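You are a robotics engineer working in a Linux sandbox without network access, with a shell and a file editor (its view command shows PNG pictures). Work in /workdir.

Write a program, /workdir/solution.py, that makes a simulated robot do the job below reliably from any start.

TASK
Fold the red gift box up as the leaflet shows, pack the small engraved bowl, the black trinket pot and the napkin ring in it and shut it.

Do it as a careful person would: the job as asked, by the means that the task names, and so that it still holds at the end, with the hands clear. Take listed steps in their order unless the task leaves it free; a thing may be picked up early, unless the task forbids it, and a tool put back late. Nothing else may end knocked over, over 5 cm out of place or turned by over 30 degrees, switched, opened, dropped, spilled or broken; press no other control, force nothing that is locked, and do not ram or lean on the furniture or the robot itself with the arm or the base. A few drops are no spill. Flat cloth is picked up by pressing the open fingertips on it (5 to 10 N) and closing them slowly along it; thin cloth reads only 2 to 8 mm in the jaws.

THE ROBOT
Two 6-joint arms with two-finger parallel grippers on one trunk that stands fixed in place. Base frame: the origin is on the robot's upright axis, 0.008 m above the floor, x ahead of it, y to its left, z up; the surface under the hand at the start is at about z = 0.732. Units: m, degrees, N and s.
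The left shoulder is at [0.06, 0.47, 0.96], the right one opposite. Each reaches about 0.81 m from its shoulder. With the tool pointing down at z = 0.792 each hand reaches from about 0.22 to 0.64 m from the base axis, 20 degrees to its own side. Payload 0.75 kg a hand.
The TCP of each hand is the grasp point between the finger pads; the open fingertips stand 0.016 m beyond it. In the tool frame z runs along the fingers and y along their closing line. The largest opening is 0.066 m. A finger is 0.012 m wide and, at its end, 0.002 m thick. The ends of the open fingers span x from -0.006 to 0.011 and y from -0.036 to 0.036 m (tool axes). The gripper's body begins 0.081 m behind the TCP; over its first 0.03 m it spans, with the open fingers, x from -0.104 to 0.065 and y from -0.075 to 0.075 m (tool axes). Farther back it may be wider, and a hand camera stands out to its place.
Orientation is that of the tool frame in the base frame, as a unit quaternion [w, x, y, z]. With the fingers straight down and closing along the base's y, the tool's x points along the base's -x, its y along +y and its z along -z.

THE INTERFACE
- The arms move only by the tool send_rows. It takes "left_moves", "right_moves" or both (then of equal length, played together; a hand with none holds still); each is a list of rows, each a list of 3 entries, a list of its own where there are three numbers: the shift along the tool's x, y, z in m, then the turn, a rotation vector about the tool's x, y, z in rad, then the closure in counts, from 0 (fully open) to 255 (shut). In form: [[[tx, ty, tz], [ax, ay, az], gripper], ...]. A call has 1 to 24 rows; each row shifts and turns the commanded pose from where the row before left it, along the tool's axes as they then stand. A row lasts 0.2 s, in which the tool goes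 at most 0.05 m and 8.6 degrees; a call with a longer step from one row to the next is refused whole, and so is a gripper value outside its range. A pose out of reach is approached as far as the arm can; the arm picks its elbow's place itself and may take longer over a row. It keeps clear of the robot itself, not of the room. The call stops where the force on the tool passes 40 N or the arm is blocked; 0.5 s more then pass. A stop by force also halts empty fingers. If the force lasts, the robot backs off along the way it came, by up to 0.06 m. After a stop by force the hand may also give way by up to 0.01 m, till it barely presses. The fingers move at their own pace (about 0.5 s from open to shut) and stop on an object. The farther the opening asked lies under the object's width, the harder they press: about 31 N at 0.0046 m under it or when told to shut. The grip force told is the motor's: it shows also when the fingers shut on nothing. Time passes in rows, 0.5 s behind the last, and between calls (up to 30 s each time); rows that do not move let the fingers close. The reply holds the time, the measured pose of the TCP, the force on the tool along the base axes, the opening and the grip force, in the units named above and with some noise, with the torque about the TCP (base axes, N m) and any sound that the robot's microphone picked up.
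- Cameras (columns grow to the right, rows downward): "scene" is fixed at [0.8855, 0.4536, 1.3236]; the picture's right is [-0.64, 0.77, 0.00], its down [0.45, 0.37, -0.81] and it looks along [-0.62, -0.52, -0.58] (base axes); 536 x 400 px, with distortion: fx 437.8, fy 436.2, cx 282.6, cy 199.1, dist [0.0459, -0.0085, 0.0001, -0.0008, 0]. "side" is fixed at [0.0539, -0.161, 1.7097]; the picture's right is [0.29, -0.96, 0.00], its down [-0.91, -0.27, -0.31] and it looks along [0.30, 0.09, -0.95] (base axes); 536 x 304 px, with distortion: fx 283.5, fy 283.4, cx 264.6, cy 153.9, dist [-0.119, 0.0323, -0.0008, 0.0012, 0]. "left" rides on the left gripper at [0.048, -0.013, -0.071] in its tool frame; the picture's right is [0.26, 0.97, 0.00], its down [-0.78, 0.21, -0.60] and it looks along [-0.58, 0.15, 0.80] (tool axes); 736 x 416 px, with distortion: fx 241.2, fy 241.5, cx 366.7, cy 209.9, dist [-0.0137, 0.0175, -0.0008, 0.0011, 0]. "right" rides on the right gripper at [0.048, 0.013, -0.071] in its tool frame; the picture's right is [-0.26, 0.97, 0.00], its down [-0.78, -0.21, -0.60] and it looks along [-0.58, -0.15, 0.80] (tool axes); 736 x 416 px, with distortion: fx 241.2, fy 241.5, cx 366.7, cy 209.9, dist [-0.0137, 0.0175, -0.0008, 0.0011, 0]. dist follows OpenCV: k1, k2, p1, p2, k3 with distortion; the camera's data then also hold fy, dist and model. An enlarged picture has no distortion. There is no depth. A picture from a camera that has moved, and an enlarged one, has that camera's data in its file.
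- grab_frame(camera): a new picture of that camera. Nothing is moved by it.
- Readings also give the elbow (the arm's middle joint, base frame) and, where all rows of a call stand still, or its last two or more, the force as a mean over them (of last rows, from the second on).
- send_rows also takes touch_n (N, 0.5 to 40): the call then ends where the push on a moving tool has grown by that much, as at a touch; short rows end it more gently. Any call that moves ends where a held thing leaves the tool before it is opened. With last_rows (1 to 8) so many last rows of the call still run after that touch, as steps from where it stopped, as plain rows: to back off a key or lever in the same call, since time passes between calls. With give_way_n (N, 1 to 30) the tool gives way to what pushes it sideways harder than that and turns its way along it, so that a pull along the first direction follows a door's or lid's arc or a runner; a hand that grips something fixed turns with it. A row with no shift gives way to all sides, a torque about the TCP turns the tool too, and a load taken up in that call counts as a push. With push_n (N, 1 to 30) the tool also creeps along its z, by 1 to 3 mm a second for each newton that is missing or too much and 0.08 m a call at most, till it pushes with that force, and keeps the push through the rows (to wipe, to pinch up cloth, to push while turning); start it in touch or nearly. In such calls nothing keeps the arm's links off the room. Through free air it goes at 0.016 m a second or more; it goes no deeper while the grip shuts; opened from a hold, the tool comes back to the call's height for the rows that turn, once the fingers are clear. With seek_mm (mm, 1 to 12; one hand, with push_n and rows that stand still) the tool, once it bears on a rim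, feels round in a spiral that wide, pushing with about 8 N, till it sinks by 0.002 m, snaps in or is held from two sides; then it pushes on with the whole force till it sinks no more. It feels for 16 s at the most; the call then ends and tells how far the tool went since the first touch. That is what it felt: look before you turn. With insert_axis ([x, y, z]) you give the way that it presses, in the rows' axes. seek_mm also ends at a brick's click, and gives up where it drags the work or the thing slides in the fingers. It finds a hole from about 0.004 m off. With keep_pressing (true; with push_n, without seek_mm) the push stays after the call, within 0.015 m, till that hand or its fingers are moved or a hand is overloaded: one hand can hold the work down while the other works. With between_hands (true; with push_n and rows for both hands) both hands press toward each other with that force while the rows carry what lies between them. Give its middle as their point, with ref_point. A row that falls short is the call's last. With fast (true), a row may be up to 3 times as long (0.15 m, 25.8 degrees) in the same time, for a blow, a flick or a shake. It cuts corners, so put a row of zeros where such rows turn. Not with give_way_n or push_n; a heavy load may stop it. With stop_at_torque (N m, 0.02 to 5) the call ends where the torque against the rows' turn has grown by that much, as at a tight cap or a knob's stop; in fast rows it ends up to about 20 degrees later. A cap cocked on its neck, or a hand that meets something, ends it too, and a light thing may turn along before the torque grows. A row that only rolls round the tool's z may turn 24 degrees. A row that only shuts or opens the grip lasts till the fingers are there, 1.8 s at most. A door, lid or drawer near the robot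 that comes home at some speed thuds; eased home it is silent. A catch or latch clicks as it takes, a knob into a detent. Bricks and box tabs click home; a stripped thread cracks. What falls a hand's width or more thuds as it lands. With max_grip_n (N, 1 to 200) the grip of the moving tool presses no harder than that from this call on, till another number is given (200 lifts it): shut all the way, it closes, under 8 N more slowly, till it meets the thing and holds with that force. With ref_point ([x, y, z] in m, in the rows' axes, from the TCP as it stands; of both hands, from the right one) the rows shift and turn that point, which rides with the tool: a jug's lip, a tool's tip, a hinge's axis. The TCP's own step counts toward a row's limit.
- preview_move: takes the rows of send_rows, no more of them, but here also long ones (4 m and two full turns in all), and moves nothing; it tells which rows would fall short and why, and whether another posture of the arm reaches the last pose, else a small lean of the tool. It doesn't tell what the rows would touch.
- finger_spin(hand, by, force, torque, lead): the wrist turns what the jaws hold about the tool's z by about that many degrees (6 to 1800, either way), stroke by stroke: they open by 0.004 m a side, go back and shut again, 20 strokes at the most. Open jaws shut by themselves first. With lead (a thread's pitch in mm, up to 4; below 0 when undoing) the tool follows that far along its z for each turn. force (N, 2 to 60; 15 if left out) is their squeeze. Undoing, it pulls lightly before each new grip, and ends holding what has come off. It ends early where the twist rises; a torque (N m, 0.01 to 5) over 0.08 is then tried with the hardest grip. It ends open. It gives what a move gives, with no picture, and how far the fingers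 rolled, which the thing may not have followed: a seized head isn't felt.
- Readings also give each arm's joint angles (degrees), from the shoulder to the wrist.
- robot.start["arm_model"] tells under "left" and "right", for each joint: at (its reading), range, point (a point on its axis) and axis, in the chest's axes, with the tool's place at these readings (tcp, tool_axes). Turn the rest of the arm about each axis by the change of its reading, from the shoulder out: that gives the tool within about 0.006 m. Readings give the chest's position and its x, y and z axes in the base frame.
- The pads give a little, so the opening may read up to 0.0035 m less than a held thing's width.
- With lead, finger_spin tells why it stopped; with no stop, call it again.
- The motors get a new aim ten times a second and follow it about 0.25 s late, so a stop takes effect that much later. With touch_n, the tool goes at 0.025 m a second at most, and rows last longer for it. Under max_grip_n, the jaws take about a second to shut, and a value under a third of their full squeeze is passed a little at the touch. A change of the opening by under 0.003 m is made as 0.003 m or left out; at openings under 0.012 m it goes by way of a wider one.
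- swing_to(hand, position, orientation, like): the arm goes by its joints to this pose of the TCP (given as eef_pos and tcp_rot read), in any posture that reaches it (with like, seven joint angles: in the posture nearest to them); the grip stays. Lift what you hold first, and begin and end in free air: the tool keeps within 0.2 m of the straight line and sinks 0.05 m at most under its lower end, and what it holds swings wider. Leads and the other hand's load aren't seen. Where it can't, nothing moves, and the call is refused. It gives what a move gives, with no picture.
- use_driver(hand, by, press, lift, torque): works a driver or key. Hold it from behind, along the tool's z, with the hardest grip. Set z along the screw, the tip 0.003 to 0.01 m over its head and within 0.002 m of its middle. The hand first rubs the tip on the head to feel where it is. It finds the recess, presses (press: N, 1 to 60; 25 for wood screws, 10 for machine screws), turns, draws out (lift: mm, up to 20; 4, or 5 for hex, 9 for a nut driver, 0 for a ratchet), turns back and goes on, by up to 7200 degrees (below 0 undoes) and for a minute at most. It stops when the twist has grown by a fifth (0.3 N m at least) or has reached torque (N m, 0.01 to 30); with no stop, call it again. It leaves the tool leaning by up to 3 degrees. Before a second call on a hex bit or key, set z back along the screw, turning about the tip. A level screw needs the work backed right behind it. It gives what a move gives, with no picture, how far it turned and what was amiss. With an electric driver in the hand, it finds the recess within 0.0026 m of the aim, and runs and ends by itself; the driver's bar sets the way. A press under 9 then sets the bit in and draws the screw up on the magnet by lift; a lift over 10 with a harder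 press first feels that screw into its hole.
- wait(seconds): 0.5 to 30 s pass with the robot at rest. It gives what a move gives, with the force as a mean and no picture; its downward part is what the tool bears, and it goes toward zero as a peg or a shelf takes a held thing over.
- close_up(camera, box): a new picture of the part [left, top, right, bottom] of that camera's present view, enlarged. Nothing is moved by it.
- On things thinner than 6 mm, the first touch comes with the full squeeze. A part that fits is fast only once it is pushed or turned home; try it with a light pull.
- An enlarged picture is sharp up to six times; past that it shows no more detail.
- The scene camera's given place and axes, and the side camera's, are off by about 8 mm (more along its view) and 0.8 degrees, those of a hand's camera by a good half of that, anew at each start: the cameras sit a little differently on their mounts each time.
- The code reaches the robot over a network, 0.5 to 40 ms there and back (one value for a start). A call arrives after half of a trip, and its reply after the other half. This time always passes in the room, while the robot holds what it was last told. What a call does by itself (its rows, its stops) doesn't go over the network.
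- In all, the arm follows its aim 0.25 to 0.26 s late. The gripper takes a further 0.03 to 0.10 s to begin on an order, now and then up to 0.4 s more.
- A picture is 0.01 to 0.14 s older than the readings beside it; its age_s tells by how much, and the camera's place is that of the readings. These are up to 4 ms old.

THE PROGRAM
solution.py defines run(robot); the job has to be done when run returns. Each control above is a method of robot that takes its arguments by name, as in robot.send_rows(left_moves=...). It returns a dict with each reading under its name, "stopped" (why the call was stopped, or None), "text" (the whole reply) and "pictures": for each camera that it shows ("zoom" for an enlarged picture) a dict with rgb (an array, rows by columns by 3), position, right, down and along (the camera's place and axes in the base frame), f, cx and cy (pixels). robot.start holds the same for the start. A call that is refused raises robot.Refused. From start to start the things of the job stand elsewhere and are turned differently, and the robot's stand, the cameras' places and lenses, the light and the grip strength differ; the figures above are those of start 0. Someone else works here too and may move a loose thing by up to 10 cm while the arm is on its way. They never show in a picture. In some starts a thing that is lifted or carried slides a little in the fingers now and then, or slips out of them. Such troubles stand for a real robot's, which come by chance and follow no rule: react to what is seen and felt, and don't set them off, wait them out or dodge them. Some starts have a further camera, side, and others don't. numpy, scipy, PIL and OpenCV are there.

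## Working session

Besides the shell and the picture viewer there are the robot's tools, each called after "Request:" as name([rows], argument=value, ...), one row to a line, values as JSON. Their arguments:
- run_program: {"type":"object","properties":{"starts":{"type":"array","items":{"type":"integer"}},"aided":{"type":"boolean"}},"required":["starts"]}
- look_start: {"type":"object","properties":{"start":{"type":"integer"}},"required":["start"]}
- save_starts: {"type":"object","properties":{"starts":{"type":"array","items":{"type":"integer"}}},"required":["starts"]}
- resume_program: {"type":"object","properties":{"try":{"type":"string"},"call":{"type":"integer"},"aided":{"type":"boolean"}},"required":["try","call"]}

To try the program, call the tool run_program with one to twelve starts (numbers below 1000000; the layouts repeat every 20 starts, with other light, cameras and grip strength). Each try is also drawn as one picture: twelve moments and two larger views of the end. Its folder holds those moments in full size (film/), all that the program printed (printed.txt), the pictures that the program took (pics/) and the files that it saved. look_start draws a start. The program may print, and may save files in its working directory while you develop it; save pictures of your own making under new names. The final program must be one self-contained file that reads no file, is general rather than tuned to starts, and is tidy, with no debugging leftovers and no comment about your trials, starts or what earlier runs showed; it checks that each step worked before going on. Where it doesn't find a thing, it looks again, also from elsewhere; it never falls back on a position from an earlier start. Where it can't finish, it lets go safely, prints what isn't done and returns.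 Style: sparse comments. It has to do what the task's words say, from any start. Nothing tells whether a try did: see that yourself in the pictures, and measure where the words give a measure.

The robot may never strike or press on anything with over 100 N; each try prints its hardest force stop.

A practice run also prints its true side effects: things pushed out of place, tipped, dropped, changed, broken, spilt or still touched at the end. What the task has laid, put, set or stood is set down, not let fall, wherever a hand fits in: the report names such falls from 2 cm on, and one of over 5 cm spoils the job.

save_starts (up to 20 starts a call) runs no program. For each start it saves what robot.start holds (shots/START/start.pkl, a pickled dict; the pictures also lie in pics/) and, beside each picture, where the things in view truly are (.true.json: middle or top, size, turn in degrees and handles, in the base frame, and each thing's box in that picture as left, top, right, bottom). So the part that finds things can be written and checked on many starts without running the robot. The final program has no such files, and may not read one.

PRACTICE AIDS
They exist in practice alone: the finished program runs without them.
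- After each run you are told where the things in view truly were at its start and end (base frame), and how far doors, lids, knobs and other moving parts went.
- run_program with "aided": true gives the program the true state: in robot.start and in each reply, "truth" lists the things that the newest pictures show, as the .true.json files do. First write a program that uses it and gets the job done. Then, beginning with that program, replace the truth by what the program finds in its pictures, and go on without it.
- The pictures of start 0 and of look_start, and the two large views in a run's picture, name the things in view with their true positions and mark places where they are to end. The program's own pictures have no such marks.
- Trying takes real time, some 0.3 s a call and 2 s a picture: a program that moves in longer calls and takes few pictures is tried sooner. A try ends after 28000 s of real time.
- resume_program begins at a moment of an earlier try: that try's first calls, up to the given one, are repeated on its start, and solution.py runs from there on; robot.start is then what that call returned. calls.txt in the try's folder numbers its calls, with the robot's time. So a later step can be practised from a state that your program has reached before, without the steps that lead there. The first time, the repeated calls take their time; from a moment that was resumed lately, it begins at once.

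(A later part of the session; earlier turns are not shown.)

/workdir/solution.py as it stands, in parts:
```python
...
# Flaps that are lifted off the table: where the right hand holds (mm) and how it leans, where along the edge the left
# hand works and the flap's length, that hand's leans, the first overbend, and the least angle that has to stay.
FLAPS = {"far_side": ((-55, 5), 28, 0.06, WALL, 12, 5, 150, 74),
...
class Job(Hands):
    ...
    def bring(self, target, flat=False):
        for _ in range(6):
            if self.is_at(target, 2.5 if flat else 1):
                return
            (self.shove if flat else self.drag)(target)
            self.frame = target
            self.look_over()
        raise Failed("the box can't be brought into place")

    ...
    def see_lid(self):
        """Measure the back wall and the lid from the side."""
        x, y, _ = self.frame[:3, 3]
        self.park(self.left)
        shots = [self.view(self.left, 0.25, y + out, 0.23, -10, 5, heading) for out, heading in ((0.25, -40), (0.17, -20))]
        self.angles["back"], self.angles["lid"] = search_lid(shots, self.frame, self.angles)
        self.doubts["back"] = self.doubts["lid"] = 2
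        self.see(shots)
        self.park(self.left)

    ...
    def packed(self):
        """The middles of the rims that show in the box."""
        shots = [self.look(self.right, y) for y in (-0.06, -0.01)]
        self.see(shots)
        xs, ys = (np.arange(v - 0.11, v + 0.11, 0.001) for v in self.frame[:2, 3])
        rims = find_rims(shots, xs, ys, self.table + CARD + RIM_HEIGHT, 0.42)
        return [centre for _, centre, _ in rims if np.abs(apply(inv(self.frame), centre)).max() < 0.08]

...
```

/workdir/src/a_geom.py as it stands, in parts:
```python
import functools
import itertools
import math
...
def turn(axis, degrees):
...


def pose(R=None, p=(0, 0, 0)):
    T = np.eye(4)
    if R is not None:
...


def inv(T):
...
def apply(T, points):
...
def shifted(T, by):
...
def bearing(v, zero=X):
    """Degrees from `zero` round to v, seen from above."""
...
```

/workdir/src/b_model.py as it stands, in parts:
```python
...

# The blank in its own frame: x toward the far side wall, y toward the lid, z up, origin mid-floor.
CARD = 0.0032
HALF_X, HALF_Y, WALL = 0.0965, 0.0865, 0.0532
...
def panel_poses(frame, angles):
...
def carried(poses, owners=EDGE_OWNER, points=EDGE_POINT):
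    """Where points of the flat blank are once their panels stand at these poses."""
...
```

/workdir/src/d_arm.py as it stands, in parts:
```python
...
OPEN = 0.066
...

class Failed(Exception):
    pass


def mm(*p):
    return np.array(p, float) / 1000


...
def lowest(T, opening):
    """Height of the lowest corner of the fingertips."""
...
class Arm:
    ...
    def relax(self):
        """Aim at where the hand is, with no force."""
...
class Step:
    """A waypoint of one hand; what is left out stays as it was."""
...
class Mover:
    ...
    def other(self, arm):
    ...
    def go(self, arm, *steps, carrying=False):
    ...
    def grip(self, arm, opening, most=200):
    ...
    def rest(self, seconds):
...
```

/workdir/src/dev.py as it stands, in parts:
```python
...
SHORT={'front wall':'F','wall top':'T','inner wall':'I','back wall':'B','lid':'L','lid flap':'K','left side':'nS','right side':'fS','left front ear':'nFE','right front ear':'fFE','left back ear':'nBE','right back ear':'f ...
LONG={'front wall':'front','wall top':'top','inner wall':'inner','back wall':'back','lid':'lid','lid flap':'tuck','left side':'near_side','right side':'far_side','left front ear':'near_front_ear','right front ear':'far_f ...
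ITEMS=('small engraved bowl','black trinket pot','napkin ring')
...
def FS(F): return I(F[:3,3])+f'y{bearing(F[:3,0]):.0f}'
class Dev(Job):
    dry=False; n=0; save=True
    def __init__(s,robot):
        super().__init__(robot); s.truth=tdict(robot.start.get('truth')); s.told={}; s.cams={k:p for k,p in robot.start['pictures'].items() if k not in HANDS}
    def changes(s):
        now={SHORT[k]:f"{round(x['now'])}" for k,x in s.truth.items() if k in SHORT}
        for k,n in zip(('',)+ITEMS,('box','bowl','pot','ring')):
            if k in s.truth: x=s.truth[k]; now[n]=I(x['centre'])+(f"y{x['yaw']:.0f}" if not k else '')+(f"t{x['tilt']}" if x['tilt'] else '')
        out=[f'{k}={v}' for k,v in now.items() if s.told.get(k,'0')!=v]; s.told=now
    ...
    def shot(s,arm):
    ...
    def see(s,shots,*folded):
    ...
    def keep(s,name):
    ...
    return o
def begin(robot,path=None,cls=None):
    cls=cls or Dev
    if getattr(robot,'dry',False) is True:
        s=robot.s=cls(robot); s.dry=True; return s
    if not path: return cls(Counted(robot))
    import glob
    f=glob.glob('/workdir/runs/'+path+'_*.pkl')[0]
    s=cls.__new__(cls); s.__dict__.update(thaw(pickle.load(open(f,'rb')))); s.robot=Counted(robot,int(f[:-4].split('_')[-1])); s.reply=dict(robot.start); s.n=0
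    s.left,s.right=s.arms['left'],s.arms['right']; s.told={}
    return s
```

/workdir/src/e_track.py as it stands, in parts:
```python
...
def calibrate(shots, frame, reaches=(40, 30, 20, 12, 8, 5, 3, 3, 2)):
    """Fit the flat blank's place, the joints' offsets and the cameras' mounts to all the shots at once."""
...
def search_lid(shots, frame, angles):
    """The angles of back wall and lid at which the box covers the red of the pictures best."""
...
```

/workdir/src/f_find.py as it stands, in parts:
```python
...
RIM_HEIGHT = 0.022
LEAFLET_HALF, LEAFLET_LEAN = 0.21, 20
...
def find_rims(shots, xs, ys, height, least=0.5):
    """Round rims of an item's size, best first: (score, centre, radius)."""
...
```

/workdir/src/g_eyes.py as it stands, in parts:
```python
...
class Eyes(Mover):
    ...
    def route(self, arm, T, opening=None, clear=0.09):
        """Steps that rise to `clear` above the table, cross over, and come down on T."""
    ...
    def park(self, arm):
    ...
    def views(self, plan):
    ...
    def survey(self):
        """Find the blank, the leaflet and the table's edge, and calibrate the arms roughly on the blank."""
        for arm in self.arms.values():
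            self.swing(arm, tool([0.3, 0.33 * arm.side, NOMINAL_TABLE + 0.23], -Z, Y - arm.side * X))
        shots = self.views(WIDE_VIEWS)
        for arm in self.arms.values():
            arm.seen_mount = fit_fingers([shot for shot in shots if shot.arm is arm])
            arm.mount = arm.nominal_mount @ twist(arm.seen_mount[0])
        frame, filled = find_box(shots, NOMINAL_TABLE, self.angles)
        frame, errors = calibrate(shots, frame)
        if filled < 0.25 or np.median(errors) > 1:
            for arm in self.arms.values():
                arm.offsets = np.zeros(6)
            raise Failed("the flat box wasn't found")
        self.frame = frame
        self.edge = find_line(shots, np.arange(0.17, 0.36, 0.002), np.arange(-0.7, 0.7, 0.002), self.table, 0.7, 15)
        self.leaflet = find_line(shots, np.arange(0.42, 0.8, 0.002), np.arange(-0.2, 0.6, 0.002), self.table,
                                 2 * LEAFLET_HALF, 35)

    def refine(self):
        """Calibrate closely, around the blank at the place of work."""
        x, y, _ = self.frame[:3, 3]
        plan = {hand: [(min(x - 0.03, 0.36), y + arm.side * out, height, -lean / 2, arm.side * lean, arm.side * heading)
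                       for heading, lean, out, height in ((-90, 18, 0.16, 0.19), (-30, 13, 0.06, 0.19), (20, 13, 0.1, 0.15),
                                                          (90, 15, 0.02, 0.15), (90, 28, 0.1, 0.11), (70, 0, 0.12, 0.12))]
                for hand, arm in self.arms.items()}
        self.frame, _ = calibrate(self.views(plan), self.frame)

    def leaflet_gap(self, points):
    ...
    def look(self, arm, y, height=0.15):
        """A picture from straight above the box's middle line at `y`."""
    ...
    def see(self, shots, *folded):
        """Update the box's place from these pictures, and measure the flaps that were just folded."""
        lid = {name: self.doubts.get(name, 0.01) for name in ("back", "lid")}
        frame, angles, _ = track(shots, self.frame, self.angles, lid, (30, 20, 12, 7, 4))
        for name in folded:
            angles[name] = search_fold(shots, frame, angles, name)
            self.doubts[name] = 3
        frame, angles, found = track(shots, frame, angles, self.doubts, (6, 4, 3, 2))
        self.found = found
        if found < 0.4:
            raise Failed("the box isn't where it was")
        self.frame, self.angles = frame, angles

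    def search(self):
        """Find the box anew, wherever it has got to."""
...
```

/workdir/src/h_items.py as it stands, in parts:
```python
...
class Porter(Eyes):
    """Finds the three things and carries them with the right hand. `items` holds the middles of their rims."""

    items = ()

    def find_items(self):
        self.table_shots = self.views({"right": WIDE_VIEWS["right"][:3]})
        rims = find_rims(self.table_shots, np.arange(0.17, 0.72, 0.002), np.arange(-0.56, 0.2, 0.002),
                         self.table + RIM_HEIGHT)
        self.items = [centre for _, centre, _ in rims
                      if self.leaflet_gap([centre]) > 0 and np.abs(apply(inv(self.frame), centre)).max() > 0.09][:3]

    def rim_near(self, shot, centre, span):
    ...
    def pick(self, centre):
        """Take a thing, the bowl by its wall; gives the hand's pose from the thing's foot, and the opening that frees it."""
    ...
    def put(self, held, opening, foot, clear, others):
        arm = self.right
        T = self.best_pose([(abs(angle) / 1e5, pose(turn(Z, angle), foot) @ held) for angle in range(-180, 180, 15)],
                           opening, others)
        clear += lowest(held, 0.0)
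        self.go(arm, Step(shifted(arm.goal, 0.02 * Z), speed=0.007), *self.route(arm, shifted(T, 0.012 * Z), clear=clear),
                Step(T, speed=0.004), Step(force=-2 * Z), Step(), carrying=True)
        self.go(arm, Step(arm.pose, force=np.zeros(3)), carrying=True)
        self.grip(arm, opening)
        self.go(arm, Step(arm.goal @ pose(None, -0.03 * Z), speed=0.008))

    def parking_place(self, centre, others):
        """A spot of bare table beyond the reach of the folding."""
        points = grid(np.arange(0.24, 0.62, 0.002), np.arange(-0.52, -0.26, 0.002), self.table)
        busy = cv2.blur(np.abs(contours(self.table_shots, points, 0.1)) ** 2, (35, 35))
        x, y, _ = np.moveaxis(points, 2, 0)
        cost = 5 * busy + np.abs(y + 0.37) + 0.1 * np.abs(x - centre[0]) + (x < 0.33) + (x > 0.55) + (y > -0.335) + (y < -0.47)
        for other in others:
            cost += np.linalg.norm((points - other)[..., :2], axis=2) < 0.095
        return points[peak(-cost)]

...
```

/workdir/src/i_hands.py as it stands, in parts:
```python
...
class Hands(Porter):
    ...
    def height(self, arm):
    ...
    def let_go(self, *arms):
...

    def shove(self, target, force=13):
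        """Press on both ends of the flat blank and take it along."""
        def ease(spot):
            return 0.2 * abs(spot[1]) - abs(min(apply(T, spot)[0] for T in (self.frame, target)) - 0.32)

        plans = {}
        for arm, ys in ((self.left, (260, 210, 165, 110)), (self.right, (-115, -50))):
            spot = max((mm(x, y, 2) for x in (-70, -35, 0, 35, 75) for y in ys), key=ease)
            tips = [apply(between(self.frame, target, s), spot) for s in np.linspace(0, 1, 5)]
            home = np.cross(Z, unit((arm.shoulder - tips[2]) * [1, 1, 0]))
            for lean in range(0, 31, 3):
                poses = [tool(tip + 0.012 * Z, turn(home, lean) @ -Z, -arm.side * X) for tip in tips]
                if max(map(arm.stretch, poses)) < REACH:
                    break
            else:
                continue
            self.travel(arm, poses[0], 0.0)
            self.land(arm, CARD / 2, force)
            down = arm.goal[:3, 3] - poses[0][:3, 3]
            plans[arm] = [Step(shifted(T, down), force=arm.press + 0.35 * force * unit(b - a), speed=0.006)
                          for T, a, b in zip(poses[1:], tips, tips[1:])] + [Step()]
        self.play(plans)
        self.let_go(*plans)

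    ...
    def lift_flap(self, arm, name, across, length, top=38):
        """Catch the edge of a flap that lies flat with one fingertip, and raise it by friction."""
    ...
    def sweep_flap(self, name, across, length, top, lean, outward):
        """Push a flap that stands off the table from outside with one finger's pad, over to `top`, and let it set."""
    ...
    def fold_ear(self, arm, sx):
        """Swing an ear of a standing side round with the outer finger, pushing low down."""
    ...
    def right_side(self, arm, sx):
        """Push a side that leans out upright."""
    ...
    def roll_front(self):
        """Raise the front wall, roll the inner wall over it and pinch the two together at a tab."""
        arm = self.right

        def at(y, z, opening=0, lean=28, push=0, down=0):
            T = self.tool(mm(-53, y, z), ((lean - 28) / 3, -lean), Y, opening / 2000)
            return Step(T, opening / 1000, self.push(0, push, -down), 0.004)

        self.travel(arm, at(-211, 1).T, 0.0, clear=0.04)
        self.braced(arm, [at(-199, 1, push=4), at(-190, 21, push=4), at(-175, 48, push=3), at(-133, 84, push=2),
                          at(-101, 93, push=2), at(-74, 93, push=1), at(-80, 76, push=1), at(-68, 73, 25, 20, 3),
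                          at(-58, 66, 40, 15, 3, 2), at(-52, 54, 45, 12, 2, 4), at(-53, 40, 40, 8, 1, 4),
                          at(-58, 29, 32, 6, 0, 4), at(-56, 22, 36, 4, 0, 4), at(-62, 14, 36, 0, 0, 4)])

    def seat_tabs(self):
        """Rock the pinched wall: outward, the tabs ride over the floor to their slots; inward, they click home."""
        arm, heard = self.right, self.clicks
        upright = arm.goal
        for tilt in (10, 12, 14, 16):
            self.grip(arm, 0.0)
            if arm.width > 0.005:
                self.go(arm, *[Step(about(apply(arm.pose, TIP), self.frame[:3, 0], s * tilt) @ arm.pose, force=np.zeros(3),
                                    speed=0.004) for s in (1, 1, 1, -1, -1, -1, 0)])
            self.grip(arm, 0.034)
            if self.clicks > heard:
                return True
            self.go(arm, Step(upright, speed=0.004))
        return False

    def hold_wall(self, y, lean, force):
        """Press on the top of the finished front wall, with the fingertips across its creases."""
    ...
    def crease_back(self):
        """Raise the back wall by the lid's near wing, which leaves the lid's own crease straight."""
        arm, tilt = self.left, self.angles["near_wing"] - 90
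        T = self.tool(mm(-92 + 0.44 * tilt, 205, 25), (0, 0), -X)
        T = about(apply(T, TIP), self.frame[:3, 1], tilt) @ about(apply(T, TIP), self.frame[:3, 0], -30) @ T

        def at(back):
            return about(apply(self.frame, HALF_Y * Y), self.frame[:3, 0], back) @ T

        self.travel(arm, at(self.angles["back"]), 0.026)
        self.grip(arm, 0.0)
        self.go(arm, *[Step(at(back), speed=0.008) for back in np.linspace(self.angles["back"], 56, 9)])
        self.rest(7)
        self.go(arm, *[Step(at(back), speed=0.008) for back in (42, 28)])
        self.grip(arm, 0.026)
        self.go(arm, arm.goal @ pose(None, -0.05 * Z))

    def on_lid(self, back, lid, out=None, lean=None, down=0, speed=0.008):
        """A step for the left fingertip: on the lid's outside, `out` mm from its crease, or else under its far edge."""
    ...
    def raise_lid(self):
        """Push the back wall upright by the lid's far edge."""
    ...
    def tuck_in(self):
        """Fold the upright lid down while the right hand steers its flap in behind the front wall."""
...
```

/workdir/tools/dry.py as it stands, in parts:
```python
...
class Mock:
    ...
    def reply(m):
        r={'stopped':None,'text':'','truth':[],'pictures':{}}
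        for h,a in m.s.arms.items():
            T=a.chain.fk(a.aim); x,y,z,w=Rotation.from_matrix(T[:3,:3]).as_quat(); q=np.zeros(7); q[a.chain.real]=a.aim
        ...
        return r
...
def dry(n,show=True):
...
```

View /workdir/runs/075_start100/film.png

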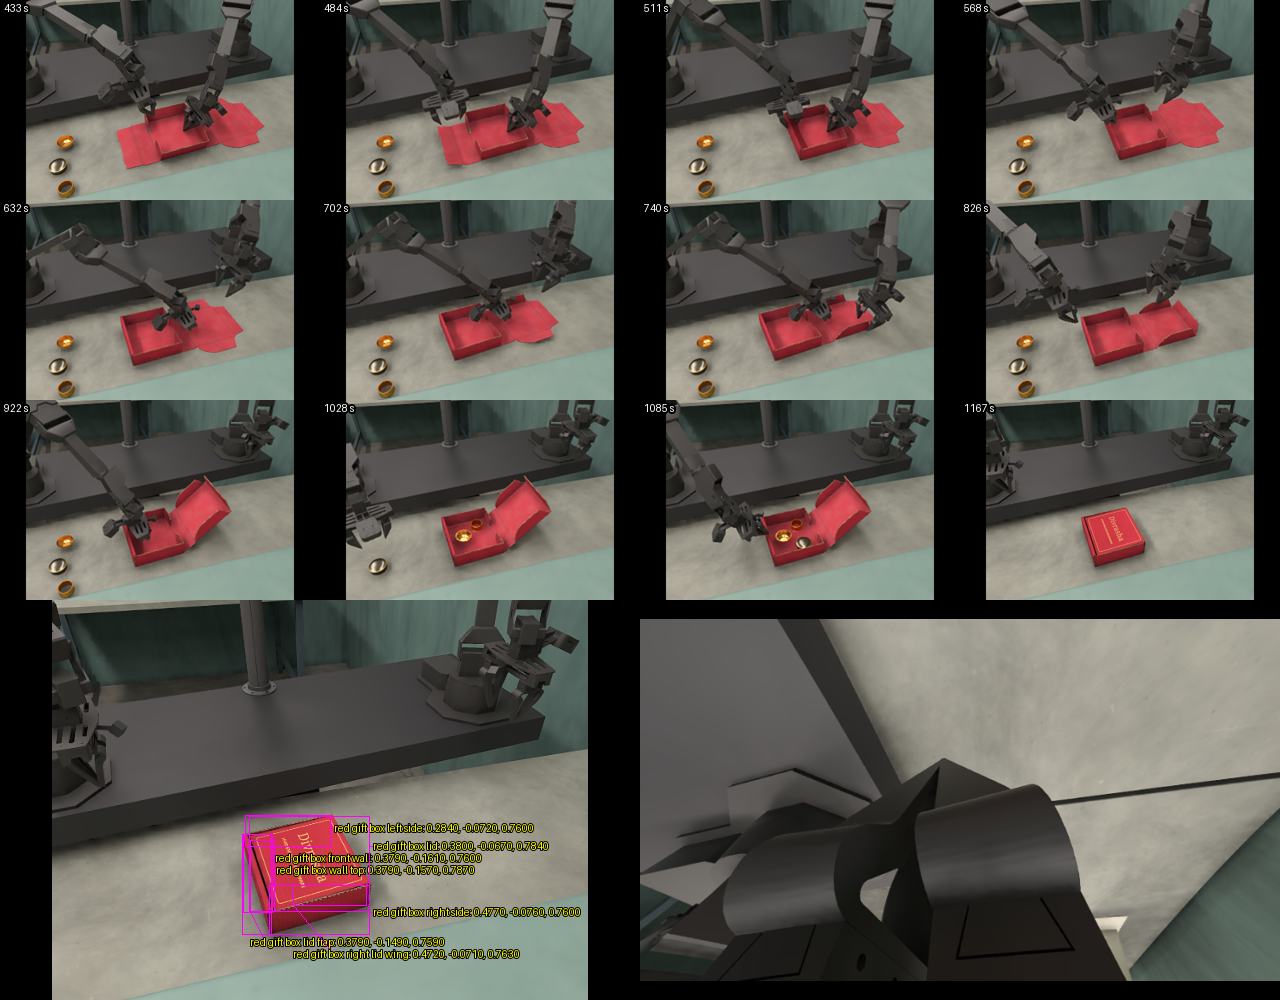

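```bash
cd /workdir
cat > src/j_job.py <<'E'
from i_hands import *  # BUILD-DROP


# Where the box lies for its folds: x, y, and a point of its frame that needs table under it and room from the robot.
FAR_SIDE_PLACE = (0.345, 0.06)
WALLS_PLACE = (0.392, 0.02, mm(-155, 60, 0))
FAR_WING_PLACE = (0.355, -0.07)
LID_PLACE = (0.388, -0.07, mm(-143, 265, 0))

# Flaps that are lifted off the table: the box's place, where the right hand holds (mm) and how it leans, where along
# the edge the left hand works and the flap's length, that hand's leans, the first overbend, and the least angle to stay.
FLAPS = {"far_side": (FAR_SIDE_PLACE, (-55, 5), 28, 0.06, WALL, 12, 5, 150, 74),
         "near_side": (WALLS_PLACE, (55, -15), 20, 0.06, WALL, 0, 5, 150, 74),
         "far_wing": (FAR_WING_PLACE, (-15, 172), 31, 0.265, 0.046, 10, 5, 152, 89),
         "near_wing": (LID_PLACE, (0, 170), 31, 0.265, 0.046, 10, 5, 156, 89),
         "tuck": (LID_PLACE, (0, 180), 32, 0.0, 0.0444, 0, 28, 132, 72)}
SPOTS = np.array([mm(-50, 28, 1.6), mm(50, 28, 1.6), mm(0, -28, 1.6)])


class Job(Hands):
    """The steps of the job. Each looks at what it has done and tells whether it worked."""

    def place_for(self, x, y, touch=None):
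        card = carried(panel_poses(np.eye(4), self.angles))
        for yaw in range(0, 15, 2):
            T = pose(turn(Z, yaw), [x, y, self.frame[2, 3]])
            if touch is not None:
                short = max(x + touch[0] - apply(T, touch)[0], 0.008 - apply(inv(self.edge) @ T, touch)[0])
                T = shifted(T, [short, -1.2 * short, 0])
            if self.leaflet_gap(apply(T, card)) > 0.015:
                break
        return T

    def is_at(self, target, slack):
        off = inv(target) @ self.frame
        errors = [apply(off, 0.05 * Y)[0] / 0.004, off[1, 3] / 0.007, bearing(off[:3, 0]) / 1.7]
        return np.abs(errors).max() < slack

    def look_over(self, *folded):
        self.see([self.look(self.right, -0.1), self.look(self.left, 0.13)], *folded)

    def bring(self, place, slack=1):
        target, flat = self.place_for(*place), self.angles["far_side"] < 60
        for _ in range(6):
            self.look_over()
            if self.is_at(target, 2.5 if flat else slack):
                return
            (self.shove if flat else self.drag)(target)
            self.frame = target
        raise Failed("the box can't be brought into place")

    def lay_out(self):
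        self.bring(FAR_SIDE_PLACE)
        return self.refine()

    def fold_flap(self, name):
        place, hold, hold_lean, across, length, lean, outward, top, least = FLAPS[name]
        view = 0.1 if "side" in name else 0.25
        self.bring(place, 3 if name == "tuck" else 1)
        self.look(self.left, view + 0.05)
        self.hold(self.right, hold, hold_lean)
        self.see([self.shot(self.left)], name)
        for _ in range(6):
            if self.angles[name] >= least:
                break
            if self.angles[name] < 7:
                self.lift_flap(self.left, name, across, length)
            else:
                top = min(168, top + 1.3 * (least + 4 - self.angles[name])) if self.angles[name] > 60 else top
                self.sweep_flap(name, across, length, top, lean, outward)
            self.see([self.look(self.left, view)], name)
        self.let_go(self.right)
        return self.angles[name] >= least

    def fold_ears(self, arm, least):
        end = "_back_ear" if arm is self.left else "_front_ear"
        ears = {"far" + end: 1, "near" + end: -1}
        self.bring(WALLS_PLACE, 2.5)
        if self.angles["front"] > 80:
            self.hold_wall(-83, 20, 20)
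        else:
            self.hold(self.other(arm), (0, -45 * arm.side), 28, 18)
        self.see([self.look(arm, 0.07 * arm.side)], *ears)
        for name, sx in ears.items():
            if self.angles[name] < least:
                self.fold_ear(arm, sx)
        self.see([self.look(arm, 0.07 * arm.side)], *ears)
        self.let_go(self.other(arm))
        return min(self.angles[name] for name in ears) >= least

    def fold_front(self):
        self.bring(WALLS_PLACE, 2.5)
        self.hold(self.left, (5, 55), 28)
        self.see([self.look(self.right, -0.1)])
        for sx in (1, -1):
            self.right_side(self.right, sx)
        for _ in range(4):
            self.see([self.look(self.right, -0.1)], "top")
            if self.angles["top"] > 12:
                break
            self.lift_flap(self.right, "top", -0.053, 0.059, 55)
        else:
            raise Failed("the front wall can't be lifted")
        heard = self.clicks
        self.roll_front()
        self.seat_tabs(heard)
        self.let_go(self.left)
        if self.clicks == heard:
            raise Failed("the front wall's tabs didn't click")
        for name in ("front", "top", "inner", "far_front_ear", "near_front_ear", "far_side", "near_side"):
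            self.angles[name], self.doubts[name] = 89.5, 0.3
        return True

    def see_lid(self):
        """Measure the back wall and the lid from the side."""
        y = self.frame[1, 3]
        self.park(self.left)
        shots = [self.view(self.left, 0.25, y + out, 0.23, -10, 5, heading) for out, heading in ((0.25, -40), (0.17, -20))]
        self.angles["back"], self.angles["lid"] = search_lid(shots, self.frame, self.angles)
        self.doubts["back"] = self.doubts["lid"] = 2
        self.see(shots)
        self.park(self.left)

    def raise_back(self):
        if "back" not in self.doubts:
            self.bring(LID_PLACE, 2.5)
        self.hold(self.right, (0, -15), 18)
        self.see_lid()
        if self.angles["back"] < 12:
            self.crease_back()
            self.see_lid()
        if self.angles["back"] > 12:
            self.raise_lid()
            self.rest(7)
            self.go(self.left, *[self.on_lid(back, 10) for back in (70, 55, 40, 28)])
            self.see_lid()
        self.let_go(self.right)
        return self.angles["back"] > 30

    def packed(self):
        """The middles of the rims that show in the box."""
        shots = [self.look(self.right, y) for y in (-0.06, -0.01)]
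        self.see(shots)
        xs, ys = (np.arange(v - 0.11, v + 0.11, 0.001) for v in self.frame[:2, 3])
        rims = find_rims(shots, xs, ys, self.table + CARD + RIM_HEIGHT, 0.42)
        return [centre for _, centre, _ in rims if np.abs(apply(inv(self.frame), centre)).max() < 0.08]

    def pack(self):
        self.find_items()
        packed = self.packed()
        self.items = sorted(self.items[:3 - len(packed)], key=lambda centre: centre[1])
        while self.items:
            held, opening = self.pick(self.items[-1])
            self.items.pop()
            spots = apply(self.frame, SPOTS if opening > 0.03 else SPOTS[::-1])
            spot = max(spots, key=lambda spot: min([0.06] + [np.linalg.norm((spot - c)[:2]) for c in packed]))
            self.put(held, opening, spot, 0.068, packed)
            packed = self.packed()
        return len(packed) >= 3

    def shut(self):
        self.hold_wall(-87, 35, 13)
        self.see_lid()
        self.raise_lid()
        self.tuck_in()
        self.park(self.right)
        self.rest(10)
        self.see_lid()
        return self.angles["back"] + self.angles["lid"] > 175

    def withdraw(self):
        """Set down what is held, let go of the card and take both hands clear."""
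        for arm in self.arms.values():
            arm.relax()
        moves = [self.put_back] + [functools.partial(move, arm) for move in (self.back_off, self.park)
                                   for arm in self.arms.values()]
        for move in moves:
            with contextlib.suppress(Failed, self.robot.Refused):
                move()

    def attempt(self, step, *details):
        lost = False
        for _ in range(5):
            try:
                if lost:
                    self.search()
                lost = False
                if step(*details):
                    return True
            except (Failed, self.robot.Refused) as trouble:
                print("Trouble:", trouble)
                self.withdraw()
                lost = step != self.survey
        return False

    def steps(self):
        return [("finding the box", self.survey),
                ("making room", self.clear_table),
                ("laying the box straight", self.lay_out),
                ("the far side", self.fold_flap, "far_side"),
                ("the near side", self.fold_flap, "near_side"),
                ("the back ears", self.fold_ears, self.left, 75),
                ("the front ears", self.fold_ears, self.right, 80),
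                ("the front wall", self.fold_front),
                ("squaring the back ears", self.fold_ears, self.left, 86),
                ("the far lid wing", self.fold_flap, "far_wing"),
                ("the near lid wing", self.fold_flap, "near_wing"),
                ("the lid flap", self.fold_flap, "tuck"),
                ("the back wall", self.raise_back),
                ("packing", self.pack),
                ("shutting the lid", self.shut)]


def run(robot):
    job = Job(robot)
    steps = job.steps()
    while steps and job.attempt(*steps[0][1:]):
        steps.pop(0)
    if steps:
        job.withdraw()
        print("Not done:", ", ".join(step[0] for step in steps))
E
python3 - <<'E'
import re
def sub(p,a,b):
    s=open(p).read(); assert a in s,(p,a); open(p,'w').write(s.replace(a,b))
sub('src/a_geom.py',"import functools\n","import contextlib\nimport functools\n")
sub('src/i_hands.py',"def seat_tabs(self):","def seat_tabs(self, heard):")
sub('src/i_hands.py',"        arm, heard = self.right, self.clicks\n        upright","        arm = self.right\n        upright")
sub('src/i_hands.py','''    def shove(self''','''    def back_off(self, arm):
        """Open fingers that hold something, and draw a hand that is low back along them."""
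        if self.height(arm) < 0.14:
            if arm.opening < arm.width - 0.001:
                self.grip(arm, min(OPEN, arm.width + 0.016))
            self.go(arm, Step(arm.pose @ pose(None, -0.04 * Z), speed=0.008))

    def shove(self''')
sub('src/g_eyes.py',"""                                 2 * LEAFLET_HALF, 35)
""","""                                 2 * LEAFLET_HALF, 35)
        return True
""")
sub('src/g_eyes.py',"""        self.frame, _ = calibrate(self.views(plan), self.frame)
""","""        self.frame, errors = calibrate(self.views(plan), self.frame)
        return np.median(errors) < 1
""")
sub('src/h_items.py',"    items = ()\n","    items, taken_at = (), None\n")
sub('src/h_items.py',"""        clear += lowest(held, 0.0)
""","""        clear += lowest(held, 0.0)
        self.taken_at = arm.goal
""")
sub('src/h_items.py',"""        self.go(arm, Step(arm.pose, force=np.zeros(3)), carrying=True)
""","""        self.taken_at = None
        self.go(arm, Step(arm.pose, force=np.zeros(3)))
""")
sub('src/h_items.py','''    def parking_place(''','''    def put_back(self):
        """Take a thing that is still held back to where it stood."""
        T, self.taken_at = self.taken_at, None
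        if T is not None and "left the tool" not in (self.reply["stopped"] or ""):
            self.go(self.right, *self.route(self.right, T, clear=0.08), carrying=True)
            self.grip(self.right, min(OPEN, self.right.width + 0.016))

    def parking_place(''')
# dev logging to file
sub('src/dev.py',"class Dev(Job):","""import builtins
def print(*a,**k):
    with open('log.txt','a') as f: builtins.print(*a,file=f)
    if str(a[0]).startswith(('Trouble','STOP','REACH','Not done','END')) or LOUD: builtins.print(' '.join(map(str,a))[:170])
LOUD=False
class Dev(Job):""")
sub('src/dev.py',"def begin(robot","""def proceed(s,first=0,last=99):
    for i,st in list(enumerate(s.steps()))[first:last]:
        s.phase=st[0]; s.keep(f'{i:02d}'); print('==',i,st[0])
        if not s.attempt(*st[1:]): print('Not done',i,st[0]); s.withdraw(); break
    if not s.dry: s.told={}; print('END',' '.join(w for w in s.changes().split() if w[0] in 'BFKLT'))
def begin(robot""")
sub('src/dev.py',"        s=robot.s=cls(robot); s.dry=True; return s","        s=robot.s=cls(robot); s.dry=True; s.lids=[(0,0),(16,0),(41,3),(41,3),(88,92)]; return s")
E
cat > src/x.py <<'E'
from dev import *  # BUILD-DROP
def run(robot): proceed(begin(robot))
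E
cp src/x.py src/x_all.py; ./b 'range(20)' q; rm -f log.txt
```

```text
Trouble: the front wall's tabs didn't click
Trouble: the front wall's tabs didn't click
Trouble: the front wall's tabs didn't click
Trouble: the front wall's tabs didn't click
Trouble: the front wall's tabs didn't click
Not done 7 the front wall
0 rows 3465
Trouble: the front wall's tabs didn't click
Trouble: the front wall's tabs didn't click
Trouble: the front wall's tabs didn't click
Trouble: the front wall's tabs didn't click
Trouble: the front wall's tabs didn't click
Not done 7 the front wall
1 rows 3640
Trouble: the front wall's tabs didn't click
Trouble: the left arm can't reach [0.2 0.1 0.8]
Trouble: the left arm can't reach [0.2 0.1 0.8]
Trouble: the left arm can't reach [0.2 0.1 0.8]
Trouble: the left arm can't reach [0.2 0.1 0.8]
Not done 7 the front wall
2 rows 3078
Trouble: the front wall's tabs didn't click
Trouble: the left arm can't reach [0.3 0.1 0.8]
Trouble: the left arm can't reach [0.3 0.1 0.8]
Trouble: the left arm can't reach [0.3 0.1 0.8]
Trouble: the left arm can't reach [0.3 0.1 0.8]
Not done 7 the front wall
3 rows 2354
Trouble: the front wall's tabs didn't click
Trouble: the front wall's tabs didn't click
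Trouble: the front wall's tabs didn't click
Trouble: the front wall's tabs didn't click
Trouble: the front wall's tabs didn't click
Not done 7 the front wall
4 rows 3583
Trouble: the front wall's tabs didn't click
Trouble: the front wall's tabs didn't click
Trouble: the front wall's tabs didn't click
Trouble: the front wall's tabs didn't click
Trouble: the front wall's tabs didn't click
Not done 7 the front wall
5 rows 3549
Trouble: the front wall's tabs didn't click
Trouble: the front wall's tabs didn't click
Trouble: the front wall's tabs didn't click
Trouble: the front wall's tabs didn't click
Trouble: the front wall's tabs didn't click
Not done 7 the front wall
6 rows 3544
Trouble: the front wall's tabs didn't click
Trouble: the front wall's tabs didn't click
Trouble: the front wall's tabs didn't click
Trouble: the front wall's tabs didn't click
Trouble: the front wall's tabs didn't click
Not done 7 the front wall
7 rows 3566
Trouble: the front wall's tabs didn't click
Trouble: the front wall's tabs didn't click
Trouble: the front wall's tabs didn't click
Trouble: the front wall's tabs didn't click
Trouble: the front wall's tabs didn't click
Not done 7 the front wall
8 rows 3506
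Trouble: the front wall's tabs didn't click
Trouble: the front wall's tabs didn't click
Trouble: the front wall's tabs didn't click
Trouble: the front wall's tabs didn't click
Trouble: the front wall's tabs didn't click
Not done 7 the front wall
9 rows 3536
Trouble: the front wall's tabs didn't click
Trouble: the front wall's tabs didn't click
Trouble: the front wall's tabs didn't click
Trouble: the front wall's tabs didn't click
Trouble: the front wall's tabs didn't click
Not done 7 the front wall
10 rows 3575
Trouble: the front wall's tabs didn't click
Trouble: the front wall's tabs didn't click
Trouble: the front wall's tabs didn't click
Trouble: the front wall's tabs didn't click
Trouble: the front wall's tabs didn't click
Not done 7 the front wall
11 rows 3506
Trouble: the front wall's tabs didn't click
Trouble: the front wall's tabs didn't click
Trouble: the front wall's tabs didn't click
Trouble: the front wall's tabs didn't click
Trouble: the front wall's tabs didn't click
Not done 7 the front wall
12 rows 3552
Trouble: the front wall's tabs didn't click
Trouble: the front wall's tabs didn't click
Trouble: the front wall's tabs didn't click
Trouble: the front wall's tabs didn't click
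Trouble: the front wall's tabs didn't click
Not done 7 the front wall
13 rows 3489
Trouble: the front wall's tabs didn't click
Trouble: the front wall's tabs didn't click
Trouble: the front wall's tabs didn't click
Trouble: the front wall's tabs didn't click
Trouble: the front wall's tabs didn't click
Not done 7 the front wall
14 rows 3564
Trouble: the front wall's tabs didn't click
Trouble: the front wall's tabs didn't click
Trouble: the front wall's tabs didn't click
Trouble: the front wall's tabs didn't click
Trouble: the front wall's tabs didn't click
Not done 7 the front wall
15 rows 3376
Trouble: the front wall's tabs didn't click
Trouble: the front wall's tabs didn't click
Trouble: the front wall's tabs didn't click
Trouble: the front wall's tabs didn't click
Trouble: the front wall's tabs didn't click
Not done 7 the front wall
16 rows 3600
Trouble: the front wall's tabs didn't click
Trouble: the front wall's tabs didn't click
Trouble: the front wall's tabs didn't click
Trouble: the front wall's tabs didn't click
Trouble: the front wall's tabs didn't click
Not done 7 the front wall
17 rows 3485
Trouble: the front wall's tabs didn't click
Trouble: the front wall's tabs didn't click
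Trouble: the front wall's tabs didn't click
Trouble: the front wall's tabs didn't click
Trouble: the front wall's tabs didn't click
Not done 7 the front wall
18 rows 3550
Trouble: the front wall's tabs didn't click
Trouble: the front wall's tabs didn't click
Trouble: the front wall's tabs didn't click
Trouble: the front wall's tabs didn't click
Trouble: the front wall's tabs didn't click
Not done 7 the front wall
19 rows 3674
```

```bash
cd /workdir && cat > tools/ed.py <<'E'
def sub(p,a,b):
    p='/workdir/'+(p if '/' in p else f'src/{p}.py'); s=open(p).read(); assert s.count(a)>=1,(p,a); open(p,'w').write(s.replace(a,b))
def func(p,name,new):
    "replace a def (method or function) by name"
    import re
    p=f'/workdir/src/{p}.py'; s=open(p).read(); m=re.search(r'^( *)def '+name+r'\(',s,re.M); ind=m[1]
    e=re.search(r'\n+(?='+(r' {0,%d}\S'%len(ind))+r')',s[m.end():]); end=m.end()+e.start() if e else len(s.rstrip('\n'))
    open(p,'w').write(s[:m.start()]+new.strip('\n')+s[end:])
E
PYTHONPATH=tools python3 - <<'E'
from ed import *
sub('tools/dry.py',"'text':'',","'text':'click',")
sub('d_arm',"class Failed(Exception):\n    pass\n","class Failed(Exception):\n    pass\n\n\nclass Lost(Failed):\n    pass\n")
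sub('g_eyes','raise Failed("the box isn\'t where it was")','raise Lost("the box isn\'t where it was")')
sub('j_job',"lost = step != self.survey","lost = isinstance(trouble, Lost)")
E
./b 'range(20)' q | paste -sd' '; rm -f log.txt
```

```text
0 rows 3840 1 rows 3933 2 rows 3932 3 rows 3914 4 rows 3948 5 rows 3932 6 rows 3939 7 rows 3945 8 rows 3869 9 rows 3908 10 rows 3933 11 rows 3930 12 rows 3928 13 rows 3908 14 rows 3942 15 rows 3802 16 rows 3927 17 rows 3923 18 rows 3912 19 rows 3897
```

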